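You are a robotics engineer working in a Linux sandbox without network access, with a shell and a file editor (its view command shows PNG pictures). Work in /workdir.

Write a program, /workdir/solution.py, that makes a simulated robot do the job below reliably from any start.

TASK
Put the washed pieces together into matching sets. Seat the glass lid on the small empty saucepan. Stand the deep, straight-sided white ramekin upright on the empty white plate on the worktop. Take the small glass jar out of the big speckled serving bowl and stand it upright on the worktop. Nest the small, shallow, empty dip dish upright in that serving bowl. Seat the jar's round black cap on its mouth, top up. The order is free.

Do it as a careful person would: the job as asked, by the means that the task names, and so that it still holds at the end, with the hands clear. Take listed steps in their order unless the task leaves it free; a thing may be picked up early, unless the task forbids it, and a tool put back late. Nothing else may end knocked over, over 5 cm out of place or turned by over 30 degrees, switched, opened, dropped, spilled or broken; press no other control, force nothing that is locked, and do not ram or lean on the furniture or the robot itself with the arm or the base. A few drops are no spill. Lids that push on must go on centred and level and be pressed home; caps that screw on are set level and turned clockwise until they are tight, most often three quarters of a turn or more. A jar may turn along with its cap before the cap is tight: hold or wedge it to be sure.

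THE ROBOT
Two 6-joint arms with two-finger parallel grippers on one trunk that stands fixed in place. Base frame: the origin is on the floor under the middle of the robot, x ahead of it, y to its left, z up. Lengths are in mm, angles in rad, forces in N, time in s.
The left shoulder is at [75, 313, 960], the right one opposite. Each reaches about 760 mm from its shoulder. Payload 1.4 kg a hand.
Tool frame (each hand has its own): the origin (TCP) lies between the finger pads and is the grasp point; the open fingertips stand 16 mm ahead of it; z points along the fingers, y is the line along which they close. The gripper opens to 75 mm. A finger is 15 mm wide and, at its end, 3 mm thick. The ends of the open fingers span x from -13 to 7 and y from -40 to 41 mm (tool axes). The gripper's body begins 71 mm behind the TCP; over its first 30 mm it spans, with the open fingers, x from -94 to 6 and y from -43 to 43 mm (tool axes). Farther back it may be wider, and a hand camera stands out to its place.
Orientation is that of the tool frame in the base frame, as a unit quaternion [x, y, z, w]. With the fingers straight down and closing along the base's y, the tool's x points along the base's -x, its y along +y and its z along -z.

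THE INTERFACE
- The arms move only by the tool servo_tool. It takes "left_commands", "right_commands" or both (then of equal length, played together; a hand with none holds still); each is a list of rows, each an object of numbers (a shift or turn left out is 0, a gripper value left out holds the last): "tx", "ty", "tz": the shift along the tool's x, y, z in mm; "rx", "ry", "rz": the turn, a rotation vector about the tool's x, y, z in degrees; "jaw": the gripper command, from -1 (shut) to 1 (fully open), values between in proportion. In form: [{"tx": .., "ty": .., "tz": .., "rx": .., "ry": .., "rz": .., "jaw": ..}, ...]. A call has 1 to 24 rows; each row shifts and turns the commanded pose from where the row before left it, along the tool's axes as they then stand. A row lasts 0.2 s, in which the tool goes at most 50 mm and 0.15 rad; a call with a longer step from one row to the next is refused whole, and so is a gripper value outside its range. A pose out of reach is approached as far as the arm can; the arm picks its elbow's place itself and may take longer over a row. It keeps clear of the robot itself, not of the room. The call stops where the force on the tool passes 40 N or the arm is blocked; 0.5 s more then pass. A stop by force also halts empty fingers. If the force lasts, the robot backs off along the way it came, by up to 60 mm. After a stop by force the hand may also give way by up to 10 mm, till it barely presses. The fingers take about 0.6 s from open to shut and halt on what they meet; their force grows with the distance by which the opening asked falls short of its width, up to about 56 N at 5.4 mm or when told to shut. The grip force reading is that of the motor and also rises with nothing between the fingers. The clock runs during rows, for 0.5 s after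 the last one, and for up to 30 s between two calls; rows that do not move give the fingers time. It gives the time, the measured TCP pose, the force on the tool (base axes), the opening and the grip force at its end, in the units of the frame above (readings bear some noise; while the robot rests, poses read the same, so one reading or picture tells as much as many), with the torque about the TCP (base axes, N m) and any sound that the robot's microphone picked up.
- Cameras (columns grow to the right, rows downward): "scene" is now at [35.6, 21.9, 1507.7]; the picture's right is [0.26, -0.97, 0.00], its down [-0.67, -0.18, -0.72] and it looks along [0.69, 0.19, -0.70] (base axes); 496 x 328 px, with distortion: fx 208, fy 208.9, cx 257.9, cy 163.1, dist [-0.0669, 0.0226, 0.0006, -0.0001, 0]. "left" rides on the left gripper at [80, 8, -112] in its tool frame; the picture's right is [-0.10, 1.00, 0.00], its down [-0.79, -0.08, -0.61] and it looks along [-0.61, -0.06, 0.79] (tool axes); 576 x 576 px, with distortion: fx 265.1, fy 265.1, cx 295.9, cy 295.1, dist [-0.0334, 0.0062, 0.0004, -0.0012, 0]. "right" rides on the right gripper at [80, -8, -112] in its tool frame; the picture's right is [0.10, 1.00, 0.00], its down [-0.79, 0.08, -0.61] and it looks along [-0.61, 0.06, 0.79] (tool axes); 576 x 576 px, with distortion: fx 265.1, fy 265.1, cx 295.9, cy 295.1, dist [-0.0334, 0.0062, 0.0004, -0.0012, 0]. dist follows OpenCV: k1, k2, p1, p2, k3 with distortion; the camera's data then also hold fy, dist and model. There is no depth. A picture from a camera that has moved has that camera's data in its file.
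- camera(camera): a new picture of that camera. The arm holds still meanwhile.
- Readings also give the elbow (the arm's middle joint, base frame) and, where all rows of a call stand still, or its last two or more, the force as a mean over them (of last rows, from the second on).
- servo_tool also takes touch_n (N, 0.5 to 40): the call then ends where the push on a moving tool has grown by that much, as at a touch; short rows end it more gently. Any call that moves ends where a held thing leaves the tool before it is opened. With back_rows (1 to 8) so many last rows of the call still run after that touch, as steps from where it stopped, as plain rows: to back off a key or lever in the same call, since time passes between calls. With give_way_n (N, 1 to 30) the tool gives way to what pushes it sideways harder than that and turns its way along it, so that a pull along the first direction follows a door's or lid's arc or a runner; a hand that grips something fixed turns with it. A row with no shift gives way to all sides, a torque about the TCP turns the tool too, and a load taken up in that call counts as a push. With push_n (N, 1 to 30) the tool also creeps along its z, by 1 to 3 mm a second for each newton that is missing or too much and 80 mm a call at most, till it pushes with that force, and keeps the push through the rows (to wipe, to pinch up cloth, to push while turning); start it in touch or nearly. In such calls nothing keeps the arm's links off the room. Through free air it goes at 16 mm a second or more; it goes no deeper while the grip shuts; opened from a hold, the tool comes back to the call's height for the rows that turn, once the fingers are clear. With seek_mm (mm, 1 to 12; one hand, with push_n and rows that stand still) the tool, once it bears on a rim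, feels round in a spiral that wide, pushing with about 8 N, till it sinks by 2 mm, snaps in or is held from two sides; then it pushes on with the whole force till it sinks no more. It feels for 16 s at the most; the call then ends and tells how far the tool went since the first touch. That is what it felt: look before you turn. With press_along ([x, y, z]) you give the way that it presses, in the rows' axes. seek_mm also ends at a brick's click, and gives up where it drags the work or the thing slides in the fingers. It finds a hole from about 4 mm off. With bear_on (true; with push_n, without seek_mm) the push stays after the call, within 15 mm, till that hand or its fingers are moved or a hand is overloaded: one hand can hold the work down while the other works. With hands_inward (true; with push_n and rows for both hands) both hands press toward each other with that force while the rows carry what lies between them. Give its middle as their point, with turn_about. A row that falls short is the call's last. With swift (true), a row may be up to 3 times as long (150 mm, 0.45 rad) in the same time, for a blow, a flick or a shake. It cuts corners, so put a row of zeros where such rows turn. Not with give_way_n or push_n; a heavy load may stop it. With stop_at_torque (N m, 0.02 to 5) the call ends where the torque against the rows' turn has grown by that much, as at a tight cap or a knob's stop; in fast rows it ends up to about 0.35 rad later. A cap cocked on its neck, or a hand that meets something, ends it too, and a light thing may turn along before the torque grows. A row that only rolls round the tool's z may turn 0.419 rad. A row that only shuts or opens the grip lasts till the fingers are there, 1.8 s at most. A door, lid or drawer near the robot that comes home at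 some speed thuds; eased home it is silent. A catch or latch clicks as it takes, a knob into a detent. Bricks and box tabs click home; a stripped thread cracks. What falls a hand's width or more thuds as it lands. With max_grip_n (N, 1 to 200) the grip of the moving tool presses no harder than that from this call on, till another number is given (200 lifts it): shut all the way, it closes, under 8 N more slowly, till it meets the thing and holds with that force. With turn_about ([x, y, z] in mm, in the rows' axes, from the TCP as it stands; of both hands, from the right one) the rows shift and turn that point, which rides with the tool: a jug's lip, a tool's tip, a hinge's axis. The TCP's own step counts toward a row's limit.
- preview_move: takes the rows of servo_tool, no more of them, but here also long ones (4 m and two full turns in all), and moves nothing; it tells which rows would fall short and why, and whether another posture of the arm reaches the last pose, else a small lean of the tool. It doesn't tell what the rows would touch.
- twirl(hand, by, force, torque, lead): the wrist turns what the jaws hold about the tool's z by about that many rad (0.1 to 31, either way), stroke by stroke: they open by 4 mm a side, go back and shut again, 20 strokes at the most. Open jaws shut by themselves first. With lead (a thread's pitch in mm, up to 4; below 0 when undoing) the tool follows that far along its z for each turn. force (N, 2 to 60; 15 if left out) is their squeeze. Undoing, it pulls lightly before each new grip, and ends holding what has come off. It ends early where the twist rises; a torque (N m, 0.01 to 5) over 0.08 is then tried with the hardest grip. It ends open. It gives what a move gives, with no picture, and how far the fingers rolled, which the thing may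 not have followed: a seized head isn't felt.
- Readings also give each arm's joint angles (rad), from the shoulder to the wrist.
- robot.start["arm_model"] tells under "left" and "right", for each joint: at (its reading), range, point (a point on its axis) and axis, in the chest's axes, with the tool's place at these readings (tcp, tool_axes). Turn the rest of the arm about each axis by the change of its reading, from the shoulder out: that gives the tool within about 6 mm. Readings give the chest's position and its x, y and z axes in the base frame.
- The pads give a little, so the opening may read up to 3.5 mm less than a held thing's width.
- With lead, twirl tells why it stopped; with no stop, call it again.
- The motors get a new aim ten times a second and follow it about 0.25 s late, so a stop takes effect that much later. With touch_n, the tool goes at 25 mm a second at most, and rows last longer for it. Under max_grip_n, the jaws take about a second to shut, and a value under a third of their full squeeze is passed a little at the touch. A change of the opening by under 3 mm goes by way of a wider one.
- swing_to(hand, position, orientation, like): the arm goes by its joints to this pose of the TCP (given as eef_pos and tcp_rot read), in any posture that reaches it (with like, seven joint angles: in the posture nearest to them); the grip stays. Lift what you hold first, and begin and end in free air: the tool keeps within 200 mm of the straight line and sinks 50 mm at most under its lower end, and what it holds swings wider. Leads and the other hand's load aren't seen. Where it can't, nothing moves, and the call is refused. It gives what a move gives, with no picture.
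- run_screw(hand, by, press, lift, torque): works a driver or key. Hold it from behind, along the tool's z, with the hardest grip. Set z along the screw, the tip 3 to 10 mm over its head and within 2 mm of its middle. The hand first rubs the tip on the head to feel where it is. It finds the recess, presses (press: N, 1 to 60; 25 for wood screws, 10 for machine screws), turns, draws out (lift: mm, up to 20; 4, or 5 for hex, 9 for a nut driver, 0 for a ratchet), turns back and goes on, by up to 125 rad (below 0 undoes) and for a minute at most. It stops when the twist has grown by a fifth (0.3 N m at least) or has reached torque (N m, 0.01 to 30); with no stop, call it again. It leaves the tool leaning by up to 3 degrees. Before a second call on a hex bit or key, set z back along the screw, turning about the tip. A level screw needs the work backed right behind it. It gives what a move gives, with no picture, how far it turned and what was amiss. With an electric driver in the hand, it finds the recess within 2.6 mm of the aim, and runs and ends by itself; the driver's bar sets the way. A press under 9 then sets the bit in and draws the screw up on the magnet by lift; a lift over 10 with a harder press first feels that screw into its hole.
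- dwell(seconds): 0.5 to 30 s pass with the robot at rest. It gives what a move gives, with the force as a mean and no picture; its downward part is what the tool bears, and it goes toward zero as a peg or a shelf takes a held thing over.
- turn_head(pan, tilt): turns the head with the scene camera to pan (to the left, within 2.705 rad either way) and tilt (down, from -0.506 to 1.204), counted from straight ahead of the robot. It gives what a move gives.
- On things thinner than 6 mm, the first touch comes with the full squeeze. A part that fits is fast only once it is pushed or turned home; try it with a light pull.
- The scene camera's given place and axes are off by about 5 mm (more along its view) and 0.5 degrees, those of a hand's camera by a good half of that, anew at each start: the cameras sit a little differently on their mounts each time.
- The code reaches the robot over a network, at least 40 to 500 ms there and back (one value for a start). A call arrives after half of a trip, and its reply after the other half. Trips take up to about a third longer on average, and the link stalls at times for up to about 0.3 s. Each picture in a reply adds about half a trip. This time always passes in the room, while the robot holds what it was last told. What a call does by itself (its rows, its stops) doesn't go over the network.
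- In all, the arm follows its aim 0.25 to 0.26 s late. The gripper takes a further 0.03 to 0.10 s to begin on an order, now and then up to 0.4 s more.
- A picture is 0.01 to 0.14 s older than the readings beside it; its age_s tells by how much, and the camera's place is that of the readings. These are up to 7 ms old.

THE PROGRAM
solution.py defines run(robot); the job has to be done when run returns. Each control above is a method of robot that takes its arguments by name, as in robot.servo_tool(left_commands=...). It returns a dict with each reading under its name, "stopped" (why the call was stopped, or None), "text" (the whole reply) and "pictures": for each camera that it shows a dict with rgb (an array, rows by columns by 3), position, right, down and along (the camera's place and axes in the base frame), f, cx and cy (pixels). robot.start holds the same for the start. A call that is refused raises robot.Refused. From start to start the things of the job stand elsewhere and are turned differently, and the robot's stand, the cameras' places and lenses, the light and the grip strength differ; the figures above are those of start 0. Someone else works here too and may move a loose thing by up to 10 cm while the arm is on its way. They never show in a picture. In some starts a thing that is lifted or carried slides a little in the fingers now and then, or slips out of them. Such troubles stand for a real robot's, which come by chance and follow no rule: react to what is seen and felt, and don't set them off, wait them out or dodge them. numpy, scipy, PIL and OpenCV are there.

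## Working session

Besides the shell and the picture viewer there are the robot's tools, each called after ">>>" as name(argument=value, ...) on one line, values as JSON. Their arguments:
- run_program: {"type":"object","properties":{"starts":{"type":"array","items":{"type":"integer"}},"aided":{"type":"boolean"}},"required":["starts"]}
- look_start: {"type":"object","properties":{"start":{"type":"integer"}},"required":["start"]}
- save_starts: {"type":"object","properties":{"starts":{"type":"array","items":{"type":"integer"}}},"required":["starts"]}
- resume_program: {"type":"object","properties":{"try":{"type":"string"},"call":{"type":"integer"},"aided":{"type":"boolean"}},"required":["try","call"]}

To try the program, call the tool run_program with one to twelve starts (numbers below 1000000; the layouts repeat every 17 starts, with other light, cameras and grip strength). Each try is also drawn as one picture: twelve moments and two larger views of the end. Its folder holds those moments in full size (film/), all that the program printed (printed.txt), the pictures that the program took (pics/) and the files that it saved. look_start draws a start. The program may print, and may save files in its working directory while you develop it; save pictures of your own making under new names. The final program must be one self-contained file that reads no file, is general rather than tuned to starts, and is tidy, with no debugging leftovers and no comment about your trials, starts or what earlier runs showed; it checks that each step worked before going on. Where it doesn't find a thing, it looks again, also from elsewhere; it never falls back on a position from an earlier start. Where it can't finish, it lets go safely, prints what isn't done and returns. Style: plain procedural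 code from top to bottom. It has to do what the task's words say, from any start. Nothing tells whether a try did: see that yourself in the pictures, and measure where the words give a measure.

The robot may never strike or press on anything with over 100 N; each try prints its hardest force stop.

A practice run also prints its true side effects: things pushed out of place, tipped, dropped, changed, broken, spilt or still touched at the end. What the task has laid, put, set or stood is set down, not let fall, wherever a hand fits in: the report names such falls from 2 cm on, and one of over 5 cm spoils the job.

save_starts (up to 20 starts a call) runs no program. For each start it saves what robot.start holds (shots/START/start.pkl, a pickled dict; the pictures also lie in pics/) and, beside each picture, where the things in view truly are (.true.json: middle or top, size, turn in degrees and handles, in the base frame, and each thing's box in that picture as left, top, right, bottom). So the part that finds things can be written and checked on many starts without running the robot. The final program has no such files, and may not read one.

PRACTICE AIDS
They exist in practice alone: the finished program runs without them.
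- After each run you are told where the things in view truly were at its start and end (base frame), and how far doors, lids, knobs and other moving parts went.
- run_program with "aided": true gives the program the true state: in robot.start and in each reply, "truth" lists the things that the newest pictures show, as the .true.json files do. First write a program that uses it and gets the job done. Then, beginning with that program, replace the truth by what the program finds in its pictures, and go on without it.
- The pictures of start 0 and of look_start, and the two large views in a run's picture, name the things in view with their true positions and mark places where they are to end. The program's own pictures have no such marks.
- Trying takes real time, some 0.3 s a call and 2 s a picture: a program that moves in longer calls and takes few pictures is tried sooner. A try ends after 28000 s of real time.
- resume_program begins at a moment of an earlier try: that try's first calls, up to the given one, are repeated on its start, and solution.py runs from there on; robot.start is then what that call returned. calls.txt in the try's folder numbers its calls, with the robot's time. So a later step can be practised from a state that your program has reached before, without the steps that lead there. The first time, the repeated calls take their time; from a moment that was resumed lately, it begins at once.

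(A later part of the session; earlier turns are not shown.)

```bash
cd /workdir/dev; cat p1.py
```

```text
"""Puts the washed pieces together: lid on pan, ramekin on plate, jar out and capped, dish in bowl.

All the pieces are bodies of revolution. Their outlines are fitted to the edges in every picture, and
one Gaussian belief holds where they are and how far the arms and cameras are off their readings.
Lengths are in mm, angles in rad unless named otherwise, and poses are 4 x 4 matrices.
"""
import cv2
import numpy as np
from numpy.linalg import inv, norm

TOP = 900.0
SIDE = {'left': 1, 'right': -1}
OTHER = {'left': 'right', 'right': 'left'}

# Half sections (radius, height, 1 where the corner shows as a crease), from the foot outward and up.
PROFILES = {
    'bowl': [(0, 0, 0), (39, 0, 0), (46.5, 5, 0), (70.3, 20.4, 0), (87.8, 38, 0), (100.9, 61, 0),
             (105.8, 83.5, 1), (105, 85, 0), (103.2, 85, 0), (102.3, 83.8, 1), (96.5, 61, 0), (84, 40, 0),
             (67, 23, 0), (42, 8, 0), (0, 7, 0)],
    'plate': [(0, 0, 0), (60, 0, 0), (69, 3.5, 0), (86, 9.2, 0), (100.2, 18.6, 1), (99.2, 20, 0), (96, 19, 0),
              (85, 12.5, 0), (62, 7, 0), (0, 7, 0)],
    'pan': [(0, 0, 0), (75, 0, 0), (81, 2.5, 0), (84, 9, 0), (84, 88, 0), (87.5, 92.3, 1), (86.3, 93.7, 0),
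            (84, 91, 0), (82, 87, 1), (81.5, 5, 0), (0, 4, 0)],
    'lid': [(0, 0, 0), (80, 0, 1), (80.6, 7, 0), (89.5, 7.2, 0), (89.9, 10.5, 1), (82, 13.7, 1), (50, 23.5, 0),
            (11.5, 31.5, 1), (9.5, 37.5, 0), (11, 43.5, 0), (18.8, 47.7, 0), (20.7, 52, 0), (20.2, 55.2, 0),
            (17, 57.3, 0), (12, 58, 1), (0, 58, 0)],
    'cap': [(0, 0, 0), (25.2, 0, 0), (24.7, 11, 0), (23, 12.5, 0), (0, 12.5, 0)],
    'ramekin': [(0, 0, 0), (41.3, 0, 0), (42.7, 2, 0), (43.8, 36, 0), (45, 37.3, 0), (45, 44.8, 1),
                (43.9, 46, 0), (41.6, 46, 0), (40.6, 44.7, 1), (38.5, 6, 0), (0, 5, 0)],
    'dish': [(0, 0, 0), (24, 0, 0), (27.5, 3, 0), (35.2, 10, 0), (39.3, 16.5, 0), (42.4, 28.8, 1), (41.7, 30, 0),
             (40.3, 30, 0), (39.6, 28.8, 1), (36.5, 17.5, 0), (32.5, 11.5, 0), (23, 5, 0), (0, 4, 0)],
    'jar': [(0, 0, 0), (27.5, 0, 0), (30, 4, 0), (30, 53, 1), (29.7, 58, 0), (27, 65, 0), (24.2, 70, 1),
            (22.8, 76, 0), (23, 80, 0), (22.2, 85.2, 1), (20, 86, 0), (0, 86, 0)],
}
# What each loose piece can rest on besides the worktop: that thing, the height there, the room to the sides.
SEATS = {'lid': ('pan', 86, 8), 'ramekin': ('plate', 6.5, 45), 'dish': ('bowl', 7, 30), 'jar': ('bowl', 7, 25),
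         'cap': ('jar', 80, 6)}
# What marks each thing: the least fit of its outline, the greatest brightness of its middle and the range of
# that of its face (both against the surroundings), and the range of its face against its rim.
LOOKS = {'bowl': (.34, 1.3, (.7, 1.3), (0, 9)), 'plate': (.36, 1.5, (.85, 1.5), (0, 9)),
         'pan': (.25, .85, (.2, .75), (0, 9)), 'lid': (.19, .6, (.55, 1.05), (0, 9)),
         'jar': (.14, 1.2, (.6, 1.3), (0, 9)), 'cap': (.5, .9, (0, .5), (0, 9)),
         'ramekin': (.22, 1.0, (.45, 1.0), (0, .84)), 'dish': (.24, 1.4, (.6, 1.3), (.9, 9))}

# Edges of the right hand's fingers as its camera sees them: side, then (x, y beyond the pad, z) in tool axes.
FINGER_EDGES = [(-1, [(8.7, 2.1, 7.7), (7.7, 6.6, -14.2), (8.0, 22.0, -51.6), (6.4, 23.2, -68.2)]),
                (1, [(8.0, 1.9, 7.8), (8.6, 5.6, -15.8), (8.2, 22.8, -55.6)]),
                (-1, [(-9.0, 0, 11.3), (-43.9, 0, -44.6)]), (1, [(-9.8, 0, 11.9), (-47.2, 0, -42.5)])]
FINGER_HULL = np.array([(5, -2, 19), (5, 5, 19), (-11, -2, 15), (-11, 5, 15), (10, -2, 8), (10, 9, -15),
                        (10, -2, -65), (10, 25, -53), (10, 25, -65), (-60, -2, -60), (-60, 25, -60)], float)

# The belief: six numbers for each entry, with their spread before anything is seen.
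SPREADS = {'scene': [4, 4, 6, .008, .008, .008]}
for side in SIDE:
    SPREADS[side, 'joints'] = [.012, .025, .025, .04, .015, .015]
    SPREADS[side, 'tool'] = [3, 3, 3, .025, .025, .025]
    SPREADS[side, 'flex'] = [2, 2, 2, .007, .007, .007]
    SPREADS[side, 'mount'] = [2, 2, 3.3, .005, .005, .005]
STANDING = [6, 6, .3, .002, .002, .002]
SPREADS.update({name: STANDING for name in PROFILES})
SLOT = {key: slice(6 * i, 6 * i + 6) for i, key in enumerate(SPREADS)}
OUTLINE_ERROR = np.diag(np.square([.3, .3, .4, .006, .006, .006]))

# How far a piece may have slid in the fingers, or have been shifted where it stands, since it was last seen.
SLIDE, SHIFT = np.array([5, 1.5, 5, .08, .14, .08]), np.array([10, 10, 0, 0, 0, 0])
SUPPORT = .4

# The joints' friction as an angle, the first joint's play, and the joints' ranges with a margin.
FRICTION = np.array([.0028, .0085, .005, .0035, .003, .0037])
PLAY = np.array([.003, 0, 0, 0, 0, 0])
# How far each joint gives for a newton at a lever of one mm, and what the pieces weigh.
GIVE = np.array([0, 9, 12.5, 52, 0, 0]) * 1e-6
WEIGHTS = {'lid': 3.8, 'ramekin': 2.2, 'jar': 1.1, 'dish': .7, 'cap': .1, None: 0}
LOWEST = np.array([-2.4, -1.4, .46, -1.5, -1.5, -2.0])
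HIGHEST = np.array([2.4, 1.9, 2.9, 1.5, 1.5, 2.0])

# How each piece is pinched: radius and height of the pinch, depth of the fingertips below it, the opening to
# come with, the range of the opening that holds it, the tool's tilts to choose from and its lean (degrees).
PINCHES = {'lid': (0, 52, None, 75, (33, 46), range(30, 90, 5), 0),
           'jar': (0, 50, 17, 75, (52, 64), range(25, 70, 5), 0),
           'cap': (0, 7, 6, 75, (44, 54), range(15, 55, 5), 0),
           'ramekin': (41.5, 40, 17, 40, (3, 14), range(25, 70, 5), 2),
           'dish': (39.3, 24, 9, 28, (1.2, 12), range(25, 60, 5), 12)}
EMPTY = 1.2
PAD = np.array([(8, 0, -68), (8, 0, -15), (8.5, 0, 8), (5, 0, 16.5), (-9.5, 0, 12), (-46, 0, -43), (-80, 0, -68)])

# The slants at which each piece may be set down where reach or room ask for it.
SLANTS = {'lid': (0, .07, .14), 'jar': (0, .07, .14), 'cap': (0, .04), 'ramekin': (0, .07, .14), 'dish': (0, .12, .24)}
# How closely each piece is aligned before it is lowered, and how high it hovers meanwhile.
ALIGNING = {'lid': (2.5, 16), 'jar': (5, 16), 'cap': (1, 12), 'ramekin': (5, 16), 'dish': (5, 16)}
# How far off its seat's middle, how proud and how tilted a piece may end.
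LIMITS = {'lid': (5, 4, .03), 'jar': (np.inf, 4, .1), 'cap': (4, 3, .09), 'ramekin': (25, 4, .08), 'dish': (28, 5, .17)}
# Screwing: one stroke in degrees, and the rise of the twist (N m) at which the cap is tight.
STROKE, TIGHT = 75, .3

belief, arms, things, shapes, worktop = {}, {}, {}, {}, {}


class Setback(Exception):
    """A step did not work: its arguments are why, and the thing that was missed, if any."""


# ---------------------------------------------------------------- poses and the arm

def frame(shift=(0, 0, 0), turn=(0, 0, 0)):
    pose = np.eye(4)
    pose[:3, :3] = cv2.Rodrigues(np.array(turn, float))[0]
    pose[:3, 3] = shift
    return pose


def twist(pose):
    return np.r_[pose[:3, 3], cv2.Rodrigues(pose[:3, :3].copy())[0].ravel()]


def carry_points(pose, points):
    return points @ pose[:3, :3].T + pose[:3, 3]


def tool_frame(place, heading, tilt, lean=0):
    """A tool that points down, is tilted away from the robot and leant sideways (degrees)."""
    return (frame(place, (0, 0, np.radians(heading))) @ frame(turn=(np.radians(lean), 0, 0))
            @ frame(turn=(0, -np.radians(tilt), 0)) @ np.diag([-1., 1, -1, 1]))


def shoulder(hand):
    return np.array([60., 300 * SIDE[hand], 960])


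def forward(hand, q):
    return (frame(shoulder(hand), (0, 0, q[0])) @ frame((20, 0, 0), (0, q[1], 0))
            @ frame((0, 0, 264), (0, q[2] - .2402, 0)) @ frame((0, 0, 252.2), (0, q[3] + .2402, 0))
            @ frame((0, 0, 74), (-q[4], 0, 0)) @ frame(turn=(0, 0, q[5])) @ frame((44, 0, 166.4)))


def inverse(hand, pose):
    """The joint angles for a tool pose, and the span from shoulder to wrist that it needs."""
    across, along = pose[:3, 0], pose[:3, 2]
    wrist = pose[:3, 3] - 166.4 * along - 44 * across - shoulder(hand)
    base = np.arctan2(wrist[1], wrist[0])
    out = np.array([np.cos(base), np.sin(base), 0])
    pitch = np.arctan2(along @ out, along[2]) % (2 * np.pi)
    ahead, up = wrist @ out - 20 - 74 * np.sin(pitch), wrist[2] - 74 * np.cos(pitch)
    span = np.hypot(ahead, up)
    bend = np.arccos(np.clip((span ** 2 - 264 ** 2 - 252.2 ** 2) / (2 * 264 * 252.2), -1, 1))
    upper = np.arctan2(ahead, up) - np.arctan2(252.2 * np.sin(bend), 264 + 252.2 * np.cos(bend))
    unrolled = out * np.cos(pitch) - (0, 0, np.sin(pitch))
    return np.array([base, upper, bend + .2402, pitch - upper - bend - .2402,
                     np.arcsin(np.clip(along[1] * out[0] - along[0] * out[1], -1, 1)),
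                     np.arctan2(np.linalg.det([unrolled, across, along]), unrolled @ across)]), span


# ---------------------------------------------------------------- the belief

def offset(key, state=None):
    values = (belief['mean'] if state is None else state)[SLOT[key]]
    return frame(values[:3], values[3:])


def tool_pose(hand, state=None, joints=None):
    """Where the tool truly is, at the present joint readings or at given ones."""
    state = belief['mean'] if state is None else state
    joints = arms[hand]['joints'] + arms[hand]['slack'] if joints is None else joints
    return (forward(hand, joints + state[SLOT[hand, 'joints']])
            @ offset((hand, 'tool'), state) @ offset((hand, 'flex'), state))


def thing_pose(name, state=None):
    thing = things[name]
    base = tool_pose(thing['hand'], state) if thing['hand'] else frame(thing['at'])
    return base @ offset(name, state) @ thing['grip']


def place_of(name):
    return thing_pose(name)[:3, 3]


def camera_pose(view, state=None):
    camera = view['camera']
    if camera == 'scene':
        return view['given'] @ offset('scene', state)
    return tool_pose(camera, state) @ arms[camera]['mount'] @ offset((camera, 'mount'), state)


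def seen_pose(view, name, state):
    pose = tool_pose(view['camera'], state) if name == 'fingers' else thing_pose(name, state)
    return inv(camera_pose(view, state)) @ pose


def forget(key, keep=0.0, spread=None):
    """Lets an entry of the belief fall back toward zero and toward its spread."""
    slot = SLOT[key]
    belief['mean'][slot] *= keep
    belief['cov'][slot] *= keep
    belief['cov'][:, slot] *= keep
    loosen(np.sqrt(1 - keep ** 2) * np.array(SPREADS[key] if spread is None else spread), key)


def loosen(spread, *keys):
    """Allows for an unknown change that some entries of the belief have made together."""
    for one in keys:
        for other in keys:
            belief['cov'][SLOT[one], SLOT[other]] += np.diag(np.square(spread))


def set_standing(name, place, on=None, spread=STANDING):
    things[name] = {'hand': None, 'at': np.array(place, float), 'grip': np.eye(4), 'on': on, 'checked': False}
    forget(name, spread=spread)


# ---------------------------------------------------------------- shapes

def make_shape(profile):
    radius, height, crease = np.array(profile, float).T
    normal = np.c_[np.diff(height), -np.diff(radius)]
    solid = np.zeros((int(4 * height.max()) + 321, int(4 * radius.max()) + 161), np.uint8)
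    cv2.fillPoly(solid, [np.round(64 * np.c_[radius, height + 40]).astype(np.int32)], 1, shift=4)
    field = (cv2.distanceTransform(1 - solid, cv2.DIST_L2, 5) - cv2.distanceTransform(solid, cv2.DIST_L2, 5)) / 4
    return {'r': radius, 'z': height, 'crease': crease > 0, 'normal': normal / norm(normal, axis=1)[:, None],
            'field': field, 'radius': radius.max(), 'height': height.max()}


def distance(shape, points):
    """How far points (in the thing's own axes) are from its surface, up to about 40 mm."""
    field = shape['field']
    row = np.clip(4 * points[..., 2] + 160.5, 0, field.shape[0] - 1).astype(int)
    column = np.minimum(4 * np.hypot(points[..., 0], points[..., 1]) + .5, field.shape[1] - 1).astype(int)
    return field[row, column]


def hidden(shape, points, eye, slack):
    length = norm(eye - points, axis=1)
    ray = (eye - points) / length[:, None]
    middle, reach = np.array([0, 0, shape['height'] / 2]), np.hypot(shape['radius'], shape['height'] / 2)
    closest = ((middle - points) * ray).sum(1)
    near = (norm(points + closest[:, None] * ray - middle, axis=1) < reach) & (closest > -reach)
    steps = np.clip(closest[near, None] + np.arange(-reach, reach, 1.5), 1.5, length[near, None])
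    result = np.zeros(len(points), bool)
    result[near] = (distance(shape, points[near, None] + steps[..., None] * ray[near, None]) < slack).any(1)
    return result


def contour(shape, eye, gap):
    """Points and tangents of the silhouettes and creases that are seen from the eye."""
    r, z, n = shape['r'], shape['z'], shape['normal']
    away, bearing = np.hypot(eye[0], eye[1]) + 1e-6, np.arctan2(eye[1], eye[0])
    found = []
    for i in range(1, len(r) - 1):
        count = max(12, int(2 * np.pi * r[i] / gap))
        angle = (np.arange(count) + .5) * 2 * np.pi / count
        before, after = (n[j, 0] * (away * np.cos(angle) - r[i]) + n[j, 1] * (eye[2] - z[i]) for j in (i - 1, i))
        convex = n[i - 1, 0] * n[i, 1] > n[i - 1, 1] * n[i, 0]
        angle = bearing + angle[(before * after < 0) & convex | shape['crease'][i] & ((before > 0) | (after > 0))]
        cos, sin = np.cos(angle), np.sin(angle)
        found.append(np.c_[r[i] * cos, r[i] * sin, z[i] + 0 * cos, -sin, cos, 0 * cos])
    for i in np.flatnonzero(n[:, 0] > .05):
        grazing = (r[i] - n[i, 1] * (eye[2] - z[i]) / n[i, 0]) / away
        count = round(np.hypot(r[i + 1] - r[i], z[i + 1] - z[i]) / gap)
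        if abs(grazing) < 1 and count:
            share = (np.arange(count) + .5) / count
            radius, height = r[i] + share * (r[i + 1] - r[i]), z[i] + share * (z[i + 1] - z[i])
            for angle in (bearing + np.arccos(grazing), bearing - np.arccos(grazing)):
                cos, sin = np.cos(angle), np.sin(angle)
                tangent = np.tile([-n[i, 1] * cos, -n[i, 1] * sin, n[i, 0]], (count, 1))
                found.append(np.c_[radius * cos, radius * sin, height, tangent])
    found = np.vstack(found)
    found = found[~hidden(shape, found[:, :3], eye, -.45)]
    return found[:, :3], found[:, 3:]


def finger_contour(hand):
    points, tangents = [], []
    for side, corners in FINGER_EDGES:
        corners = (np.array(corners) + (0, arms[hand]['opening'] / 2, 0)) * (1, -side * SIDE[hand], 1)
        for start, end in zip(corners, corners[1:]):
            points.append(start + np.linspace(.1, .9, 12)[:, None] * (end - start))
            tangents.append(np.tile((end - start) / norm(end - start), (12, 1)))
    return np.vstack(points), np.vstack(tangents)


# ---------------------------------------------------------------- pictures

def project(view, points):
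    lens = view['picture']
    k1, k2, p1, p2 = lens['dist'][:4]
    depth = np.maximum(points[..., 2], 1e-3)
    x, y = points[..., 0] / depth, points[..., 1] / depth
    square = np.minimum(x * x + y * y, 9)
    gain = 1 + k1 * square + k2 * square ** 2
    pixels = np.stack([lens['f'] * (x * gain + 2 * p1 * x * y + p2 * (square + 2 * x * x)) + lens['cx'],
                       lens['fy'] * (y * gain + 2 * p2 * x * y + p1 * (square + 2 * y * y)) + lens['cy']], -1)
    pixels[(depth < 20) | (square > 3.5)] = -1e4
    return pixels


def sample(image, pixels):
    flat = pixels.astype(np.float32).reshape(len(pixels), -1, 2)
    values = cv2.remap(image, flat, None, cv2.INTER_LINEAR)
    return values.reshape(pixels.shape[:-1] + image.shape[2:])


def given_pose(picture):
    pose = frame(picture['position'])
    left, _, right = np.linalg.svd(np.array([picture['right'], picture['down'], picture['along']], float).T)
    pose[:3, :3] = left @ right
    return pose


def make_view(camera, picture):
    """A picture with its colour gradients, its edge directions and the part that the hand leaves free."""
    rgb = picture['rgb'].astype(np.float32)
    grey = rgb.mean(2)
    mixed = cv2.GaussianBlur(rgb, (0, 0), .8) @ np.float32([[1 / 3, .5, .7], [1 / 3, .5, -.7], [1 / 3, -1, 0]])
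    level = 8 * (cv2.GaussianBlur(grey, (0, 0), 8)[..., None] + 25)
    gx, gy = cv2.Sobel(mixed, -1, 1, 0) / level, cv2.Sobel(mixed, -1, 0, 1) / level
    energy = (gx * gx + gy * gy).sum(2)
    noise = 4 * np.median(energy) + .004 ** 2
    scale = energy + noise + .7 * cv2.GaussianBlur(energy, (0, 0), 3)
    free = np.zeros(grey.shape, np.float32)
    free[4:-4, 4:-4] = 1
    view = {'camera': camera, 'picture': picture, 'given': given_pose(picture), 'grey': grey, 'gx': gx, 'gy': gy,
            'noise': noise, 'free': free}
    if camera in arms:
        to_camera = inv(arms[camera]['mount'] @ offset((camera, 'mount')))
        for side in (-1, 1):
            hull = (FINGER_HULL + (0, arms[camera]['opening'] / 2, 0)) * (1, side, 1)
            pixels = project(view, carry_points(to_camera, hull))
            cv2.fillConvexPoly(free, cv2.convexHull(np.round(pixels).astype(np.int32)), 0)
        free[378:, 60:520] = 0
    view['lines'] = np.dstack([(gx * gx - gy * gy).sum(2), (2 * gx * gy).sum(2)]) * (free / scale)[..., None]
    return view


def agreement(lines, pixels, normal):
    """How well the picture's edges run along an outline: 1 along it, -1 across it."""
    found = sample(lines, pixels)
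    return found[..., 0] * (normal[:, 0] ** 2 - normal[:, 1] ** 2) + found[..., 1] * 2 * normal[:, 0] * normal[:, 1]


def outlines(view, state, names, spacing=4):
    """The visible outline of each thing in the picture, and how it shifts with a twist of that thing."""
    focal = view['picture']['f']
    poses = {name: seen_pose(view, name, state) for name in {*things, *names}}
    result = {}
    for name in names:
        pose = poses[name]
        if name == 'fingers':
            gap, (points, tangents) = 3, finger_contour(view['camera'])
        else:
            gap = max(1.5, spacing * norm(pose[:3, 3]) / focal)
            points, tangents = contour(shapes[name], inv(pose)[:3, 3], gap)
            keep = sample(view['free'], project(view, carry_points(pose, points))[:, None])[:, 0] > .99
            if name == 'cap' and things[name]['hand']:
                keep &= points[:, 2] < 9  # seen from so low, the glossy top has no sure edge
            for other in things:
                if other != name:
                    back = inv(poses[other])
                    keep[keep] = ~hidden(shapes[other], carry_points(back @ pose, points[keep]), back[:3, 3], .3)
            points, tangents = points[keep], tangents[keep]
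        if len(points) < 8:
            continue
        seen = carry_points(pose, points)
        pixels = project(view, seen)
        shift = np.stack([100 * (project(view, seen + .01 * axis) - pixels) for axis in pose[:3, :3].T], 2)
        run = np.einsum('pij,pj->pi', shift, tangents)
        length = norm(run, axis=1) + 1e-9
        result[name] = {'pixels': pixels, 'normal': run[:, ::-1] * (1, -1) / length[:, None],
                        'shift': np.dstack([shift, np.cross(points[:, None], shift)]),
                        'weight': np.minimum(length * gap / spacing, 1), 'blur': .3 * focal / seen[:, 2]}
    return result


def edges_near(view, outline, reach):
    """Offsets and strengths of the edges that run beside each point of an outline."""
    steps = np.arange(-reach, reach + .01, .5)
    normal = outline['normal'][:, None]
    tangent = normal[..., ::-1] * (-1, 1)
    pixels = (outline['pixels'][:, None] + steps[:, None] * normal)[:, :, None]
    pixels = pixels + np.array([[-1.5], [0], [1.5]]) * tangent[:, None]
    gx, gy = sample(view['gx'], pixels).mean(2), sample(view['gy'], pixels).mean(2)
    across, along = (((gx * way[..., :1] + gy * way[..., 1:]) ** 2).sum(2) for way in (normal, tangent))
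    size = np.sqrt(across)
    before, here, after = size[:, :-2], size[:, 1:-1], size[:, 2:]
    peak = (here >= before) & (here > after)
    offsets = steps[1:-1] + .25 * peak * (before - after) / np.minimum(before - 2 * here + after, -1e-9)
    around = cv2.GaussianBlur(across, (0, 1), sigmaX=5, borderType=cv2.BORDER_REPLICATE)
    strength = np.maximum(across - 2 * along, 0) / (across + view['noise'] + .7 * around)
    return offsets, strength[:, 1:-1] * peak


def slopes(view, names):
    """How each thing's pose in the camera changes with the belief."""
    state, camera = belief['mean'], view['camera']
    result = {}
    for name in names:
        back = inv(seen_pose(view, name, state))
        result[name] = np.zeros((6, len(state)))
        for key, slot in SLOT.items():
            if key in (name, camera) or key[0] == camera:
                for i in range(slot.start, slot.stop):
                    moved = state.copy()
                    moved[i] += 1e-4
                    result[name][:, i] = twist(back @ seen_pose(view, name, moved)) / 1e-4
    return result


def guesses(view, state, cov, names, slope, blur):
    """Many states drawn about one, sorted by how well their outlines lie on the edges."""
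    values, vectors = np.linalg.eigh(cov)
    random = np.random.default_rng(0)
    draws = random.standard_normal((3000, len(state))) * np.sqrt(abs(values))
    draws[:1000] *= random.random((1000, len(state))) < .6
    draws[:500] *= .4
    draws[0] = 0
    draws = draws @ vectors.T
    lines = cv2.GaussianBlur(view['lines'], (0, 0), blur)
    score = np.zeros(len(draws))
    for name, outline in outlines(view, state, names, 8).items():
        moves = draws @ slope[name].T @ outline['shift'].reshape(-1, 6).T
        pixels = outline['pixels'] + moves.reshape(len(draws), -1, 2)
        score += agreement(lines, pixels, outline['normal']) @ outline['weight']
    return state + draws[np.argsort(-score)]


def fine_fit(view, known, state, names, slope, widths):
    """Pulls the outlines onto the edges. Gives the new belief, each outline's support and an overall score."""
    prior = inv(known['cov'])
    for width in widths:
        found = outlines(view, state, names)
        edges = {name: edges_near(view, outline, 3 * width + 2) for name, outline in found.items()}
        step = np.zeros(len(state))
        for _ in range(5):
            stiffness, pull = prior.copy(), prior @ (known['mean'] - state)
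            support, score = {}, 0
            for name, outline in found.items():
                offsets, strength = edges[name]
                rows = np.einsum('pi,pij->pj', outline['normal'], outline['shift'])
                sigma = np.hypot(width, outline['blur'])
                miss = (offsets - (rows @ (slope[name] @ step))[:, None]) / sigma[:, None]
                votes = strength * np.exp(-.5 * miss ** 2)
                total = votes.sum(1) + 1e-9
                matched = outline['weight'] * total / (total + .15)
                weighted = rows.T * .3 * matched / sigma ** 2
                local = weighted @ rows
                damped = slope[name].T @ inv(np.eye(6) + local @ OUTLINE_ERROR)
                stiffness += damped @ local @ slope[name]
                pull += damped @ weighted @ ((votes * offsets).sum(1) / total)
                support[name] = (matched.sum() / outline['weight'].sum(), outline['weight'].sum())
                score += matched.sum() - .15 * outline['weight'].sum()
            step = np.linalg.solve(stiffness, pull)
        state = state + step
    change = state - known['mean']
    return {'mean': state, 'cov': inv(stiffness), 'support': support, 'score': score - .5 * change @ prior @ change}


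def best_fit(fits):
    return max(fits, key=lambda result: result['score'])


def fit_alone(view, state, name, slope):
    """Searches widely for one thing's pose while all else stays as in a given state."""
    slot = SLOT[name]
    own = {'mean': state.copy(), 'cov': 1e-10 * np.eye(len(state))}
    own['mean'][slot], own['cov'][slot, slot] = belief['mean'][slot], belief['cov'][slot, slot]
    centre = own['mean']
    for scale, blur, widths in ((1.2, 2.5, (3, 1.5, .9)), (.5, 1.2, (1.5, .9))):
        starts = [state, *guesses(view, centre, scale ** 2 * own['cov'], [name], slope, blur)[:8]]
        centre = state = best_fit(fine_fit(view, own, start, [name], slope, widths) for start in starts)['mean']
    return state


def fit(view, loose=None):
    """The belief that best explains a picture, tried from the present one and from a wide search."""
    names, state = list(things), belief['mean']
    slope = slopes(view, names)
    standing = [name for name in names if not things[name]['hand']]
    for scale, blur in ((1.2, 2.5), (.45, 1.8), (.2, 1.2)):
        state = guesses(view, state, scale ** 2 * belief['cov'], standing, slope, blur)[0]
    if loose:
        state = fit_alone(view, state, loose, slope)
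    return best_fit(fine_fit(view, belief, start, names, slope, (width, 1.4, .9))
                    for start, width in ((belief['mean'], 2.5), (state, 2)))


def adopt(result):
    belief['mean'], belief['cov'] = result['mean'], (result['cov'] + result['cov'].T) / 2


def calibrate_mount(view, widths):
    """Finds how the hand's camera sits on its mount from where the open fingers show."""
    slope = slopes(view, ['fingers'])
    adopt(fine_fit(view, belief, belief['mean'], ['fingers'], slope, widths))


def read(reply):
    """Takes the arms' readings from a reply, and follows the play in the first joint."""
    for hand, arm in arms.items():
        angle, flip = reply[hand + '_joint angles'], -SIDE[hand]
        joints = np.array([flip * angle[0], angle[1], angle[3], angle[4], flip * (np.pi / 2 - angle[5]),
                           flip * angle[6]])
        change = joints - arm.get('joints', joints)
        arm['slack'] = np.clip(arm['slack'] - change, -PLAY, PLAY)
        arm.update(joints=joints, opening=reply[hand + '_opening'], moment=reply[hand + '_moment'][2])


def begin(start):
    for table in (belief, arms, things, worktop):
        table.clear()
    worktop.update(doubted=[], capped=False, tight=False)
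    shapes.update({name: make_shape(profile) for name, profile in PROFILES.items()})
    belief['cov'] = np.diag(np.square(np.concatenate(list(SPREADS.values()))))
    belief['mean'] = np.zeros(len(belief['cov']))
    for hand in SIDE:
        arms[hand] = {'slack': np.zeros(6), 'way': np.zeros(6), 'sag': np.zeros(6), 'known': False, 'wide': 75}
    read(start)
    for hand, arm in arms.items():
        arm['aim'], arm['looked'] = arm['joints'].copy(), forward(hand, arm['joints'])
        arm['mount'] = inv(arm['looked']) @ given_pose(start['pictures'][hand])
        calibrate_mount(make_view(hand, start['pictures'][hand]), (8, 6, 4, 2.5, 1.5, 1))


def drift(hand):
    """What was known of the arm's bending fades with the way that it has gone since its last picture."""
    pose = forward(hand, arms[hand]['joints'])
    gone = twist(inv(arms[hand]['looked']) @ pose)
    forget((hand, 'flex'), np.exp(-(norm(gone[:3]) + 150 * norm(gone[3:]) + 3) / 250))
    arms[hand]['looked'] = pose
```

```bash
cd /workdir/dev; cat p2.py
```

```text
# ---------------------------------------------------------------- finding things

def grey_at(view, points):
    """The picture's brightness at points of the room; not a number where it does not show them."""
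    pixels = project(view, carry_points(inv(camera_pose(view)), points))
    return np.where(sample(view['free'], pixels) > .99, sample(view['grey'], pixels), np.nan)


def grid(xs, ys, height):
    return np.stack(np.meshgrid(xs, ys, [height], indexing='ij'), -1)[:, :, 0]


def innermost_rise(across, grey):
    """Where the brightness last steps up along a whole line."""
    step = np.median(np.nan_to_num(np.log((grey[6:] + 5) / (grey[:-6] + 5))), axis=1)
    if step.max() < .1:
        return None
    last = np.flatnonzero(step >= .1)[-1]
    return across[3 + max(range(max(last - 6, 0), last + 1), key=lambda i: step[i])]


def find_worktop(view):
    """Finds the front and right edges of the worktop. Tells whether both show."""
    xs, ys = np.arange(180, 600, 2.), np.arange(-760, -60, 2.)
    front = innermost_rise(xs, grey_at(view, grid(xs, np.arange(-240, 240, 4.), TOP)))
    right = front and innermost_rise(ys, grey_at(view, grid(front + np.arange(10, 700, 4.), ys, TOP)).T)
    if right:
        worktop.update(front=front, right=right)
    return bool(right)


def outline_scores(view, name, xs, ys, height):
    """How well the thing's outline fits the picture at each place of a grid."""
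    camera = camera_pose(view)
    back, shape = inv(camera), shapes[name]
    scores = np.zeros((len(xs), len(ys)))
    for i in range(0, len(xs), 24):
        for j in range(0, len(ys), 24):
            places = grid(xs[i:i + 24], ys[j:j + 24], height)
            middle = places.mean((0, 1))
            points, tangents = contour(shape, camera[:3, 3] - middle, max(shape['radius'] / 7, 4))
            run = (project(view, carry_points(back, middle + points + .1 * tangents))
                   - project(view, carry_points(back, middle + points)))
            length = norm(run, axis=1) + 1e-9
            pixels = project(view, carry_points(back, places.reshape(-1, 1, 3) + points))
            along = agreement(view['lines'], pixels, run[:, ::-1] * (1, -1) / length[:, None])
            scores[i:i + 24, j:j + 24] = (along @ length / length.sum()).reshape(places.shape[:2])
    return scores


def ring(radius, height, count=16):
    angle = np.arange(count) * 2 * np.pi / count
    return np.c_[radius * np.cos(angle), radius * np.sin(angle), np.full(count, height)]


def tone_misfit(view, name, place):
    """How much darker or lighter the place is than the thing would be."""
    def tones(radius, height):
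        return np.nan_to_num(grey_at(view, place + ring(radius, height))) + 1

    if name == 'jar' and worktop['capped']:
        name, place = 'cap', place + (0, 0, SEATS['cap'][1])
    radius, height = shapes[name]['radius'], shapes[name]['height']
    around = np.percentile(tones(radius + 25, 0), 75)
    middle, face = np.median(tones(.1 * radius, height)), np.median(tones(.6 * radius, height))
    rim = np.median(np.max([tones(radius - inset, height) for inset in (1, 2.5, 4)], axis=0))
    _, lightest, on_worktop, on_rim = LOOKS[name]
    return max(0, middle / around - lightest, on_worktop[0] - face / around, face / around - on_worktop[1],
               2 * (on_rim[0] - face / rim), 2 * (face / rim - on_rim[1]))


def candidates(view, name):
    """The best places for a thing, as (score, place, what it rests on): on the worktop or on its seat."""
    step = 3.5 if view['camera'] == 'scene' else 2.5
    areas = [(worktop['front'] + np.arange(0, 480, step), worktop['right'] + np.arange(0, 820, step), TOP, None)]
    seat, height, room = SEATS.get(name, (None, 0, 0))
    if seat in things:
        x, y, z = place_of(seat)
        areas.append((x + np.arange(-room, room, 2.), y + np.arange(-room, room, 2.), z + height, seat))
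    found = []
    for xs, ys, height, on in areas:
        scores = outline_scores(view, name, xs, ys, height)
        peaks = np.argwhere(scores == cv2.dilate(scores, np.ones((9, 9))))
        for i, j in sorted(peaks, key=lambda peak: -scores[tuple(peak)])[:12]:
            place = np.array([xs[i], ys[j], height])
            if min(norm((place - shoulder(hand))[:2]) for hand in SIDE) < 800:
                doubts = sum(other == name and norm(place - spot) < 15 for other, spot in worktop['doubted'])
                expected = on == 'jar' and worktop['capped']
                found.append((scores[i, j] - tone_misfit(view, name, place) - .1 * doubts + .25 * expected, place, on))
    return sorted(found, key=lambda entry: -entry[0])


def has_room(name, place, on):
    """Whether a thing could stand there without running into another one."""
    return all(norm((place - place_of(other))[:2]) > shapes[name]['radius'] + shapes[other]['radius'] - 30
               for other, thing in things.items()
               if other not in (name, on) and thing['on'] != name and not thing['hand'])


def is_missed(result, name):
    """Whether a thing would be in view where it is thought to be, but does not show there."""
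    support, length = result['support'].get(name, (0, 0))
    return length >= 8 and support < SUPPORT


def find_missing(view):
    """Searches a picture for each thing whose place is not known."""
    for name in LOOKS:
        if name in things:
            continue
        for score, place, on in candidates(view, name):
            if score + .05 * bool(on) >= LOOKS[name][0] and has_room(name, place, on):
                set_standing(name, place, on)
                break


def take_view(robot, camera):
    if camera in arms:
        read(robot.dwell(seconds=.8))  # the soft arm sways on after its motors have stopped
        drift(camera)
    return make_view(camera, robot.camera(camera=camera)['pictures'][camera])


def search_scene(robot):
    """Checks the known things in a picture of the head's camera, and finds the others."""
    view = take_view(robot, 'scene')
    if 'front' not in worktop and not find_worktop(view):
        return
    if things:
        result = fit(view)
        kept = [name for name, thing in things.items() if thing['hand'] or not is_missed(result, name)]
        for name in set(things) - set(kept) - {things[name]['on'] for name in kept}:
            del things[name]
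    find_missing(view)
    if things:
        adopt(fit(view))


def look(robot, hand, *wanted):
    """Updates the belief from the hand's camera. The wanted things may have moved a little, but have to show."""
    view = take_view(robot, hand)
    for name in wanted:
        loosen(.08 * (SLIDE if things[name]['hand'] else SHIFT), name)
    if arms[hand]['opening'] > 72 and not held_by(hand):
        calibrate_mount(view, (1.5, 1))
    result, steady = fit(view), belief['cov'].copy()
    for name in wanted:
        kept = belief['cov'].copy()
        loosen(SLIDE if things[name]['hand'] else SHIFT, name)
        moved = fit(view, name)
        if moved['score'] > result['score'] + 2 + .05 * moved['support'].get(name, (0, 0))[1]:
            result = moved
        else:
            belief['cov'] = kept
    missed = [name for name in wanted if is_missed(result, name)]
    if missed:
        belief['cov'] = steady
        for part in ('joints', 'tool'):
            loosen(.3 * np.array(SPREADS[hand, part]), (hand, part))
        name = missed[-1]
        raise Setback(f'the {name} is not where it was thought to be', None if things[name]['hand'] else name)
    adopt(result)
    arms[hand]['known'] = arms[hand]['known'] or bool(wanted)
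    return result['support']


def lose(name):
    """Drops a thing that did not show where it was thought to stand, and doubts that place from now on."""
    if name in things and not things[name]['hand']:
        worktop['doubted'].append((name, place_of(name)))
        del things[name]


def held_by(hand):
    return next((name for name, thing in things.items() if thing['hand'] == hand), None)
```

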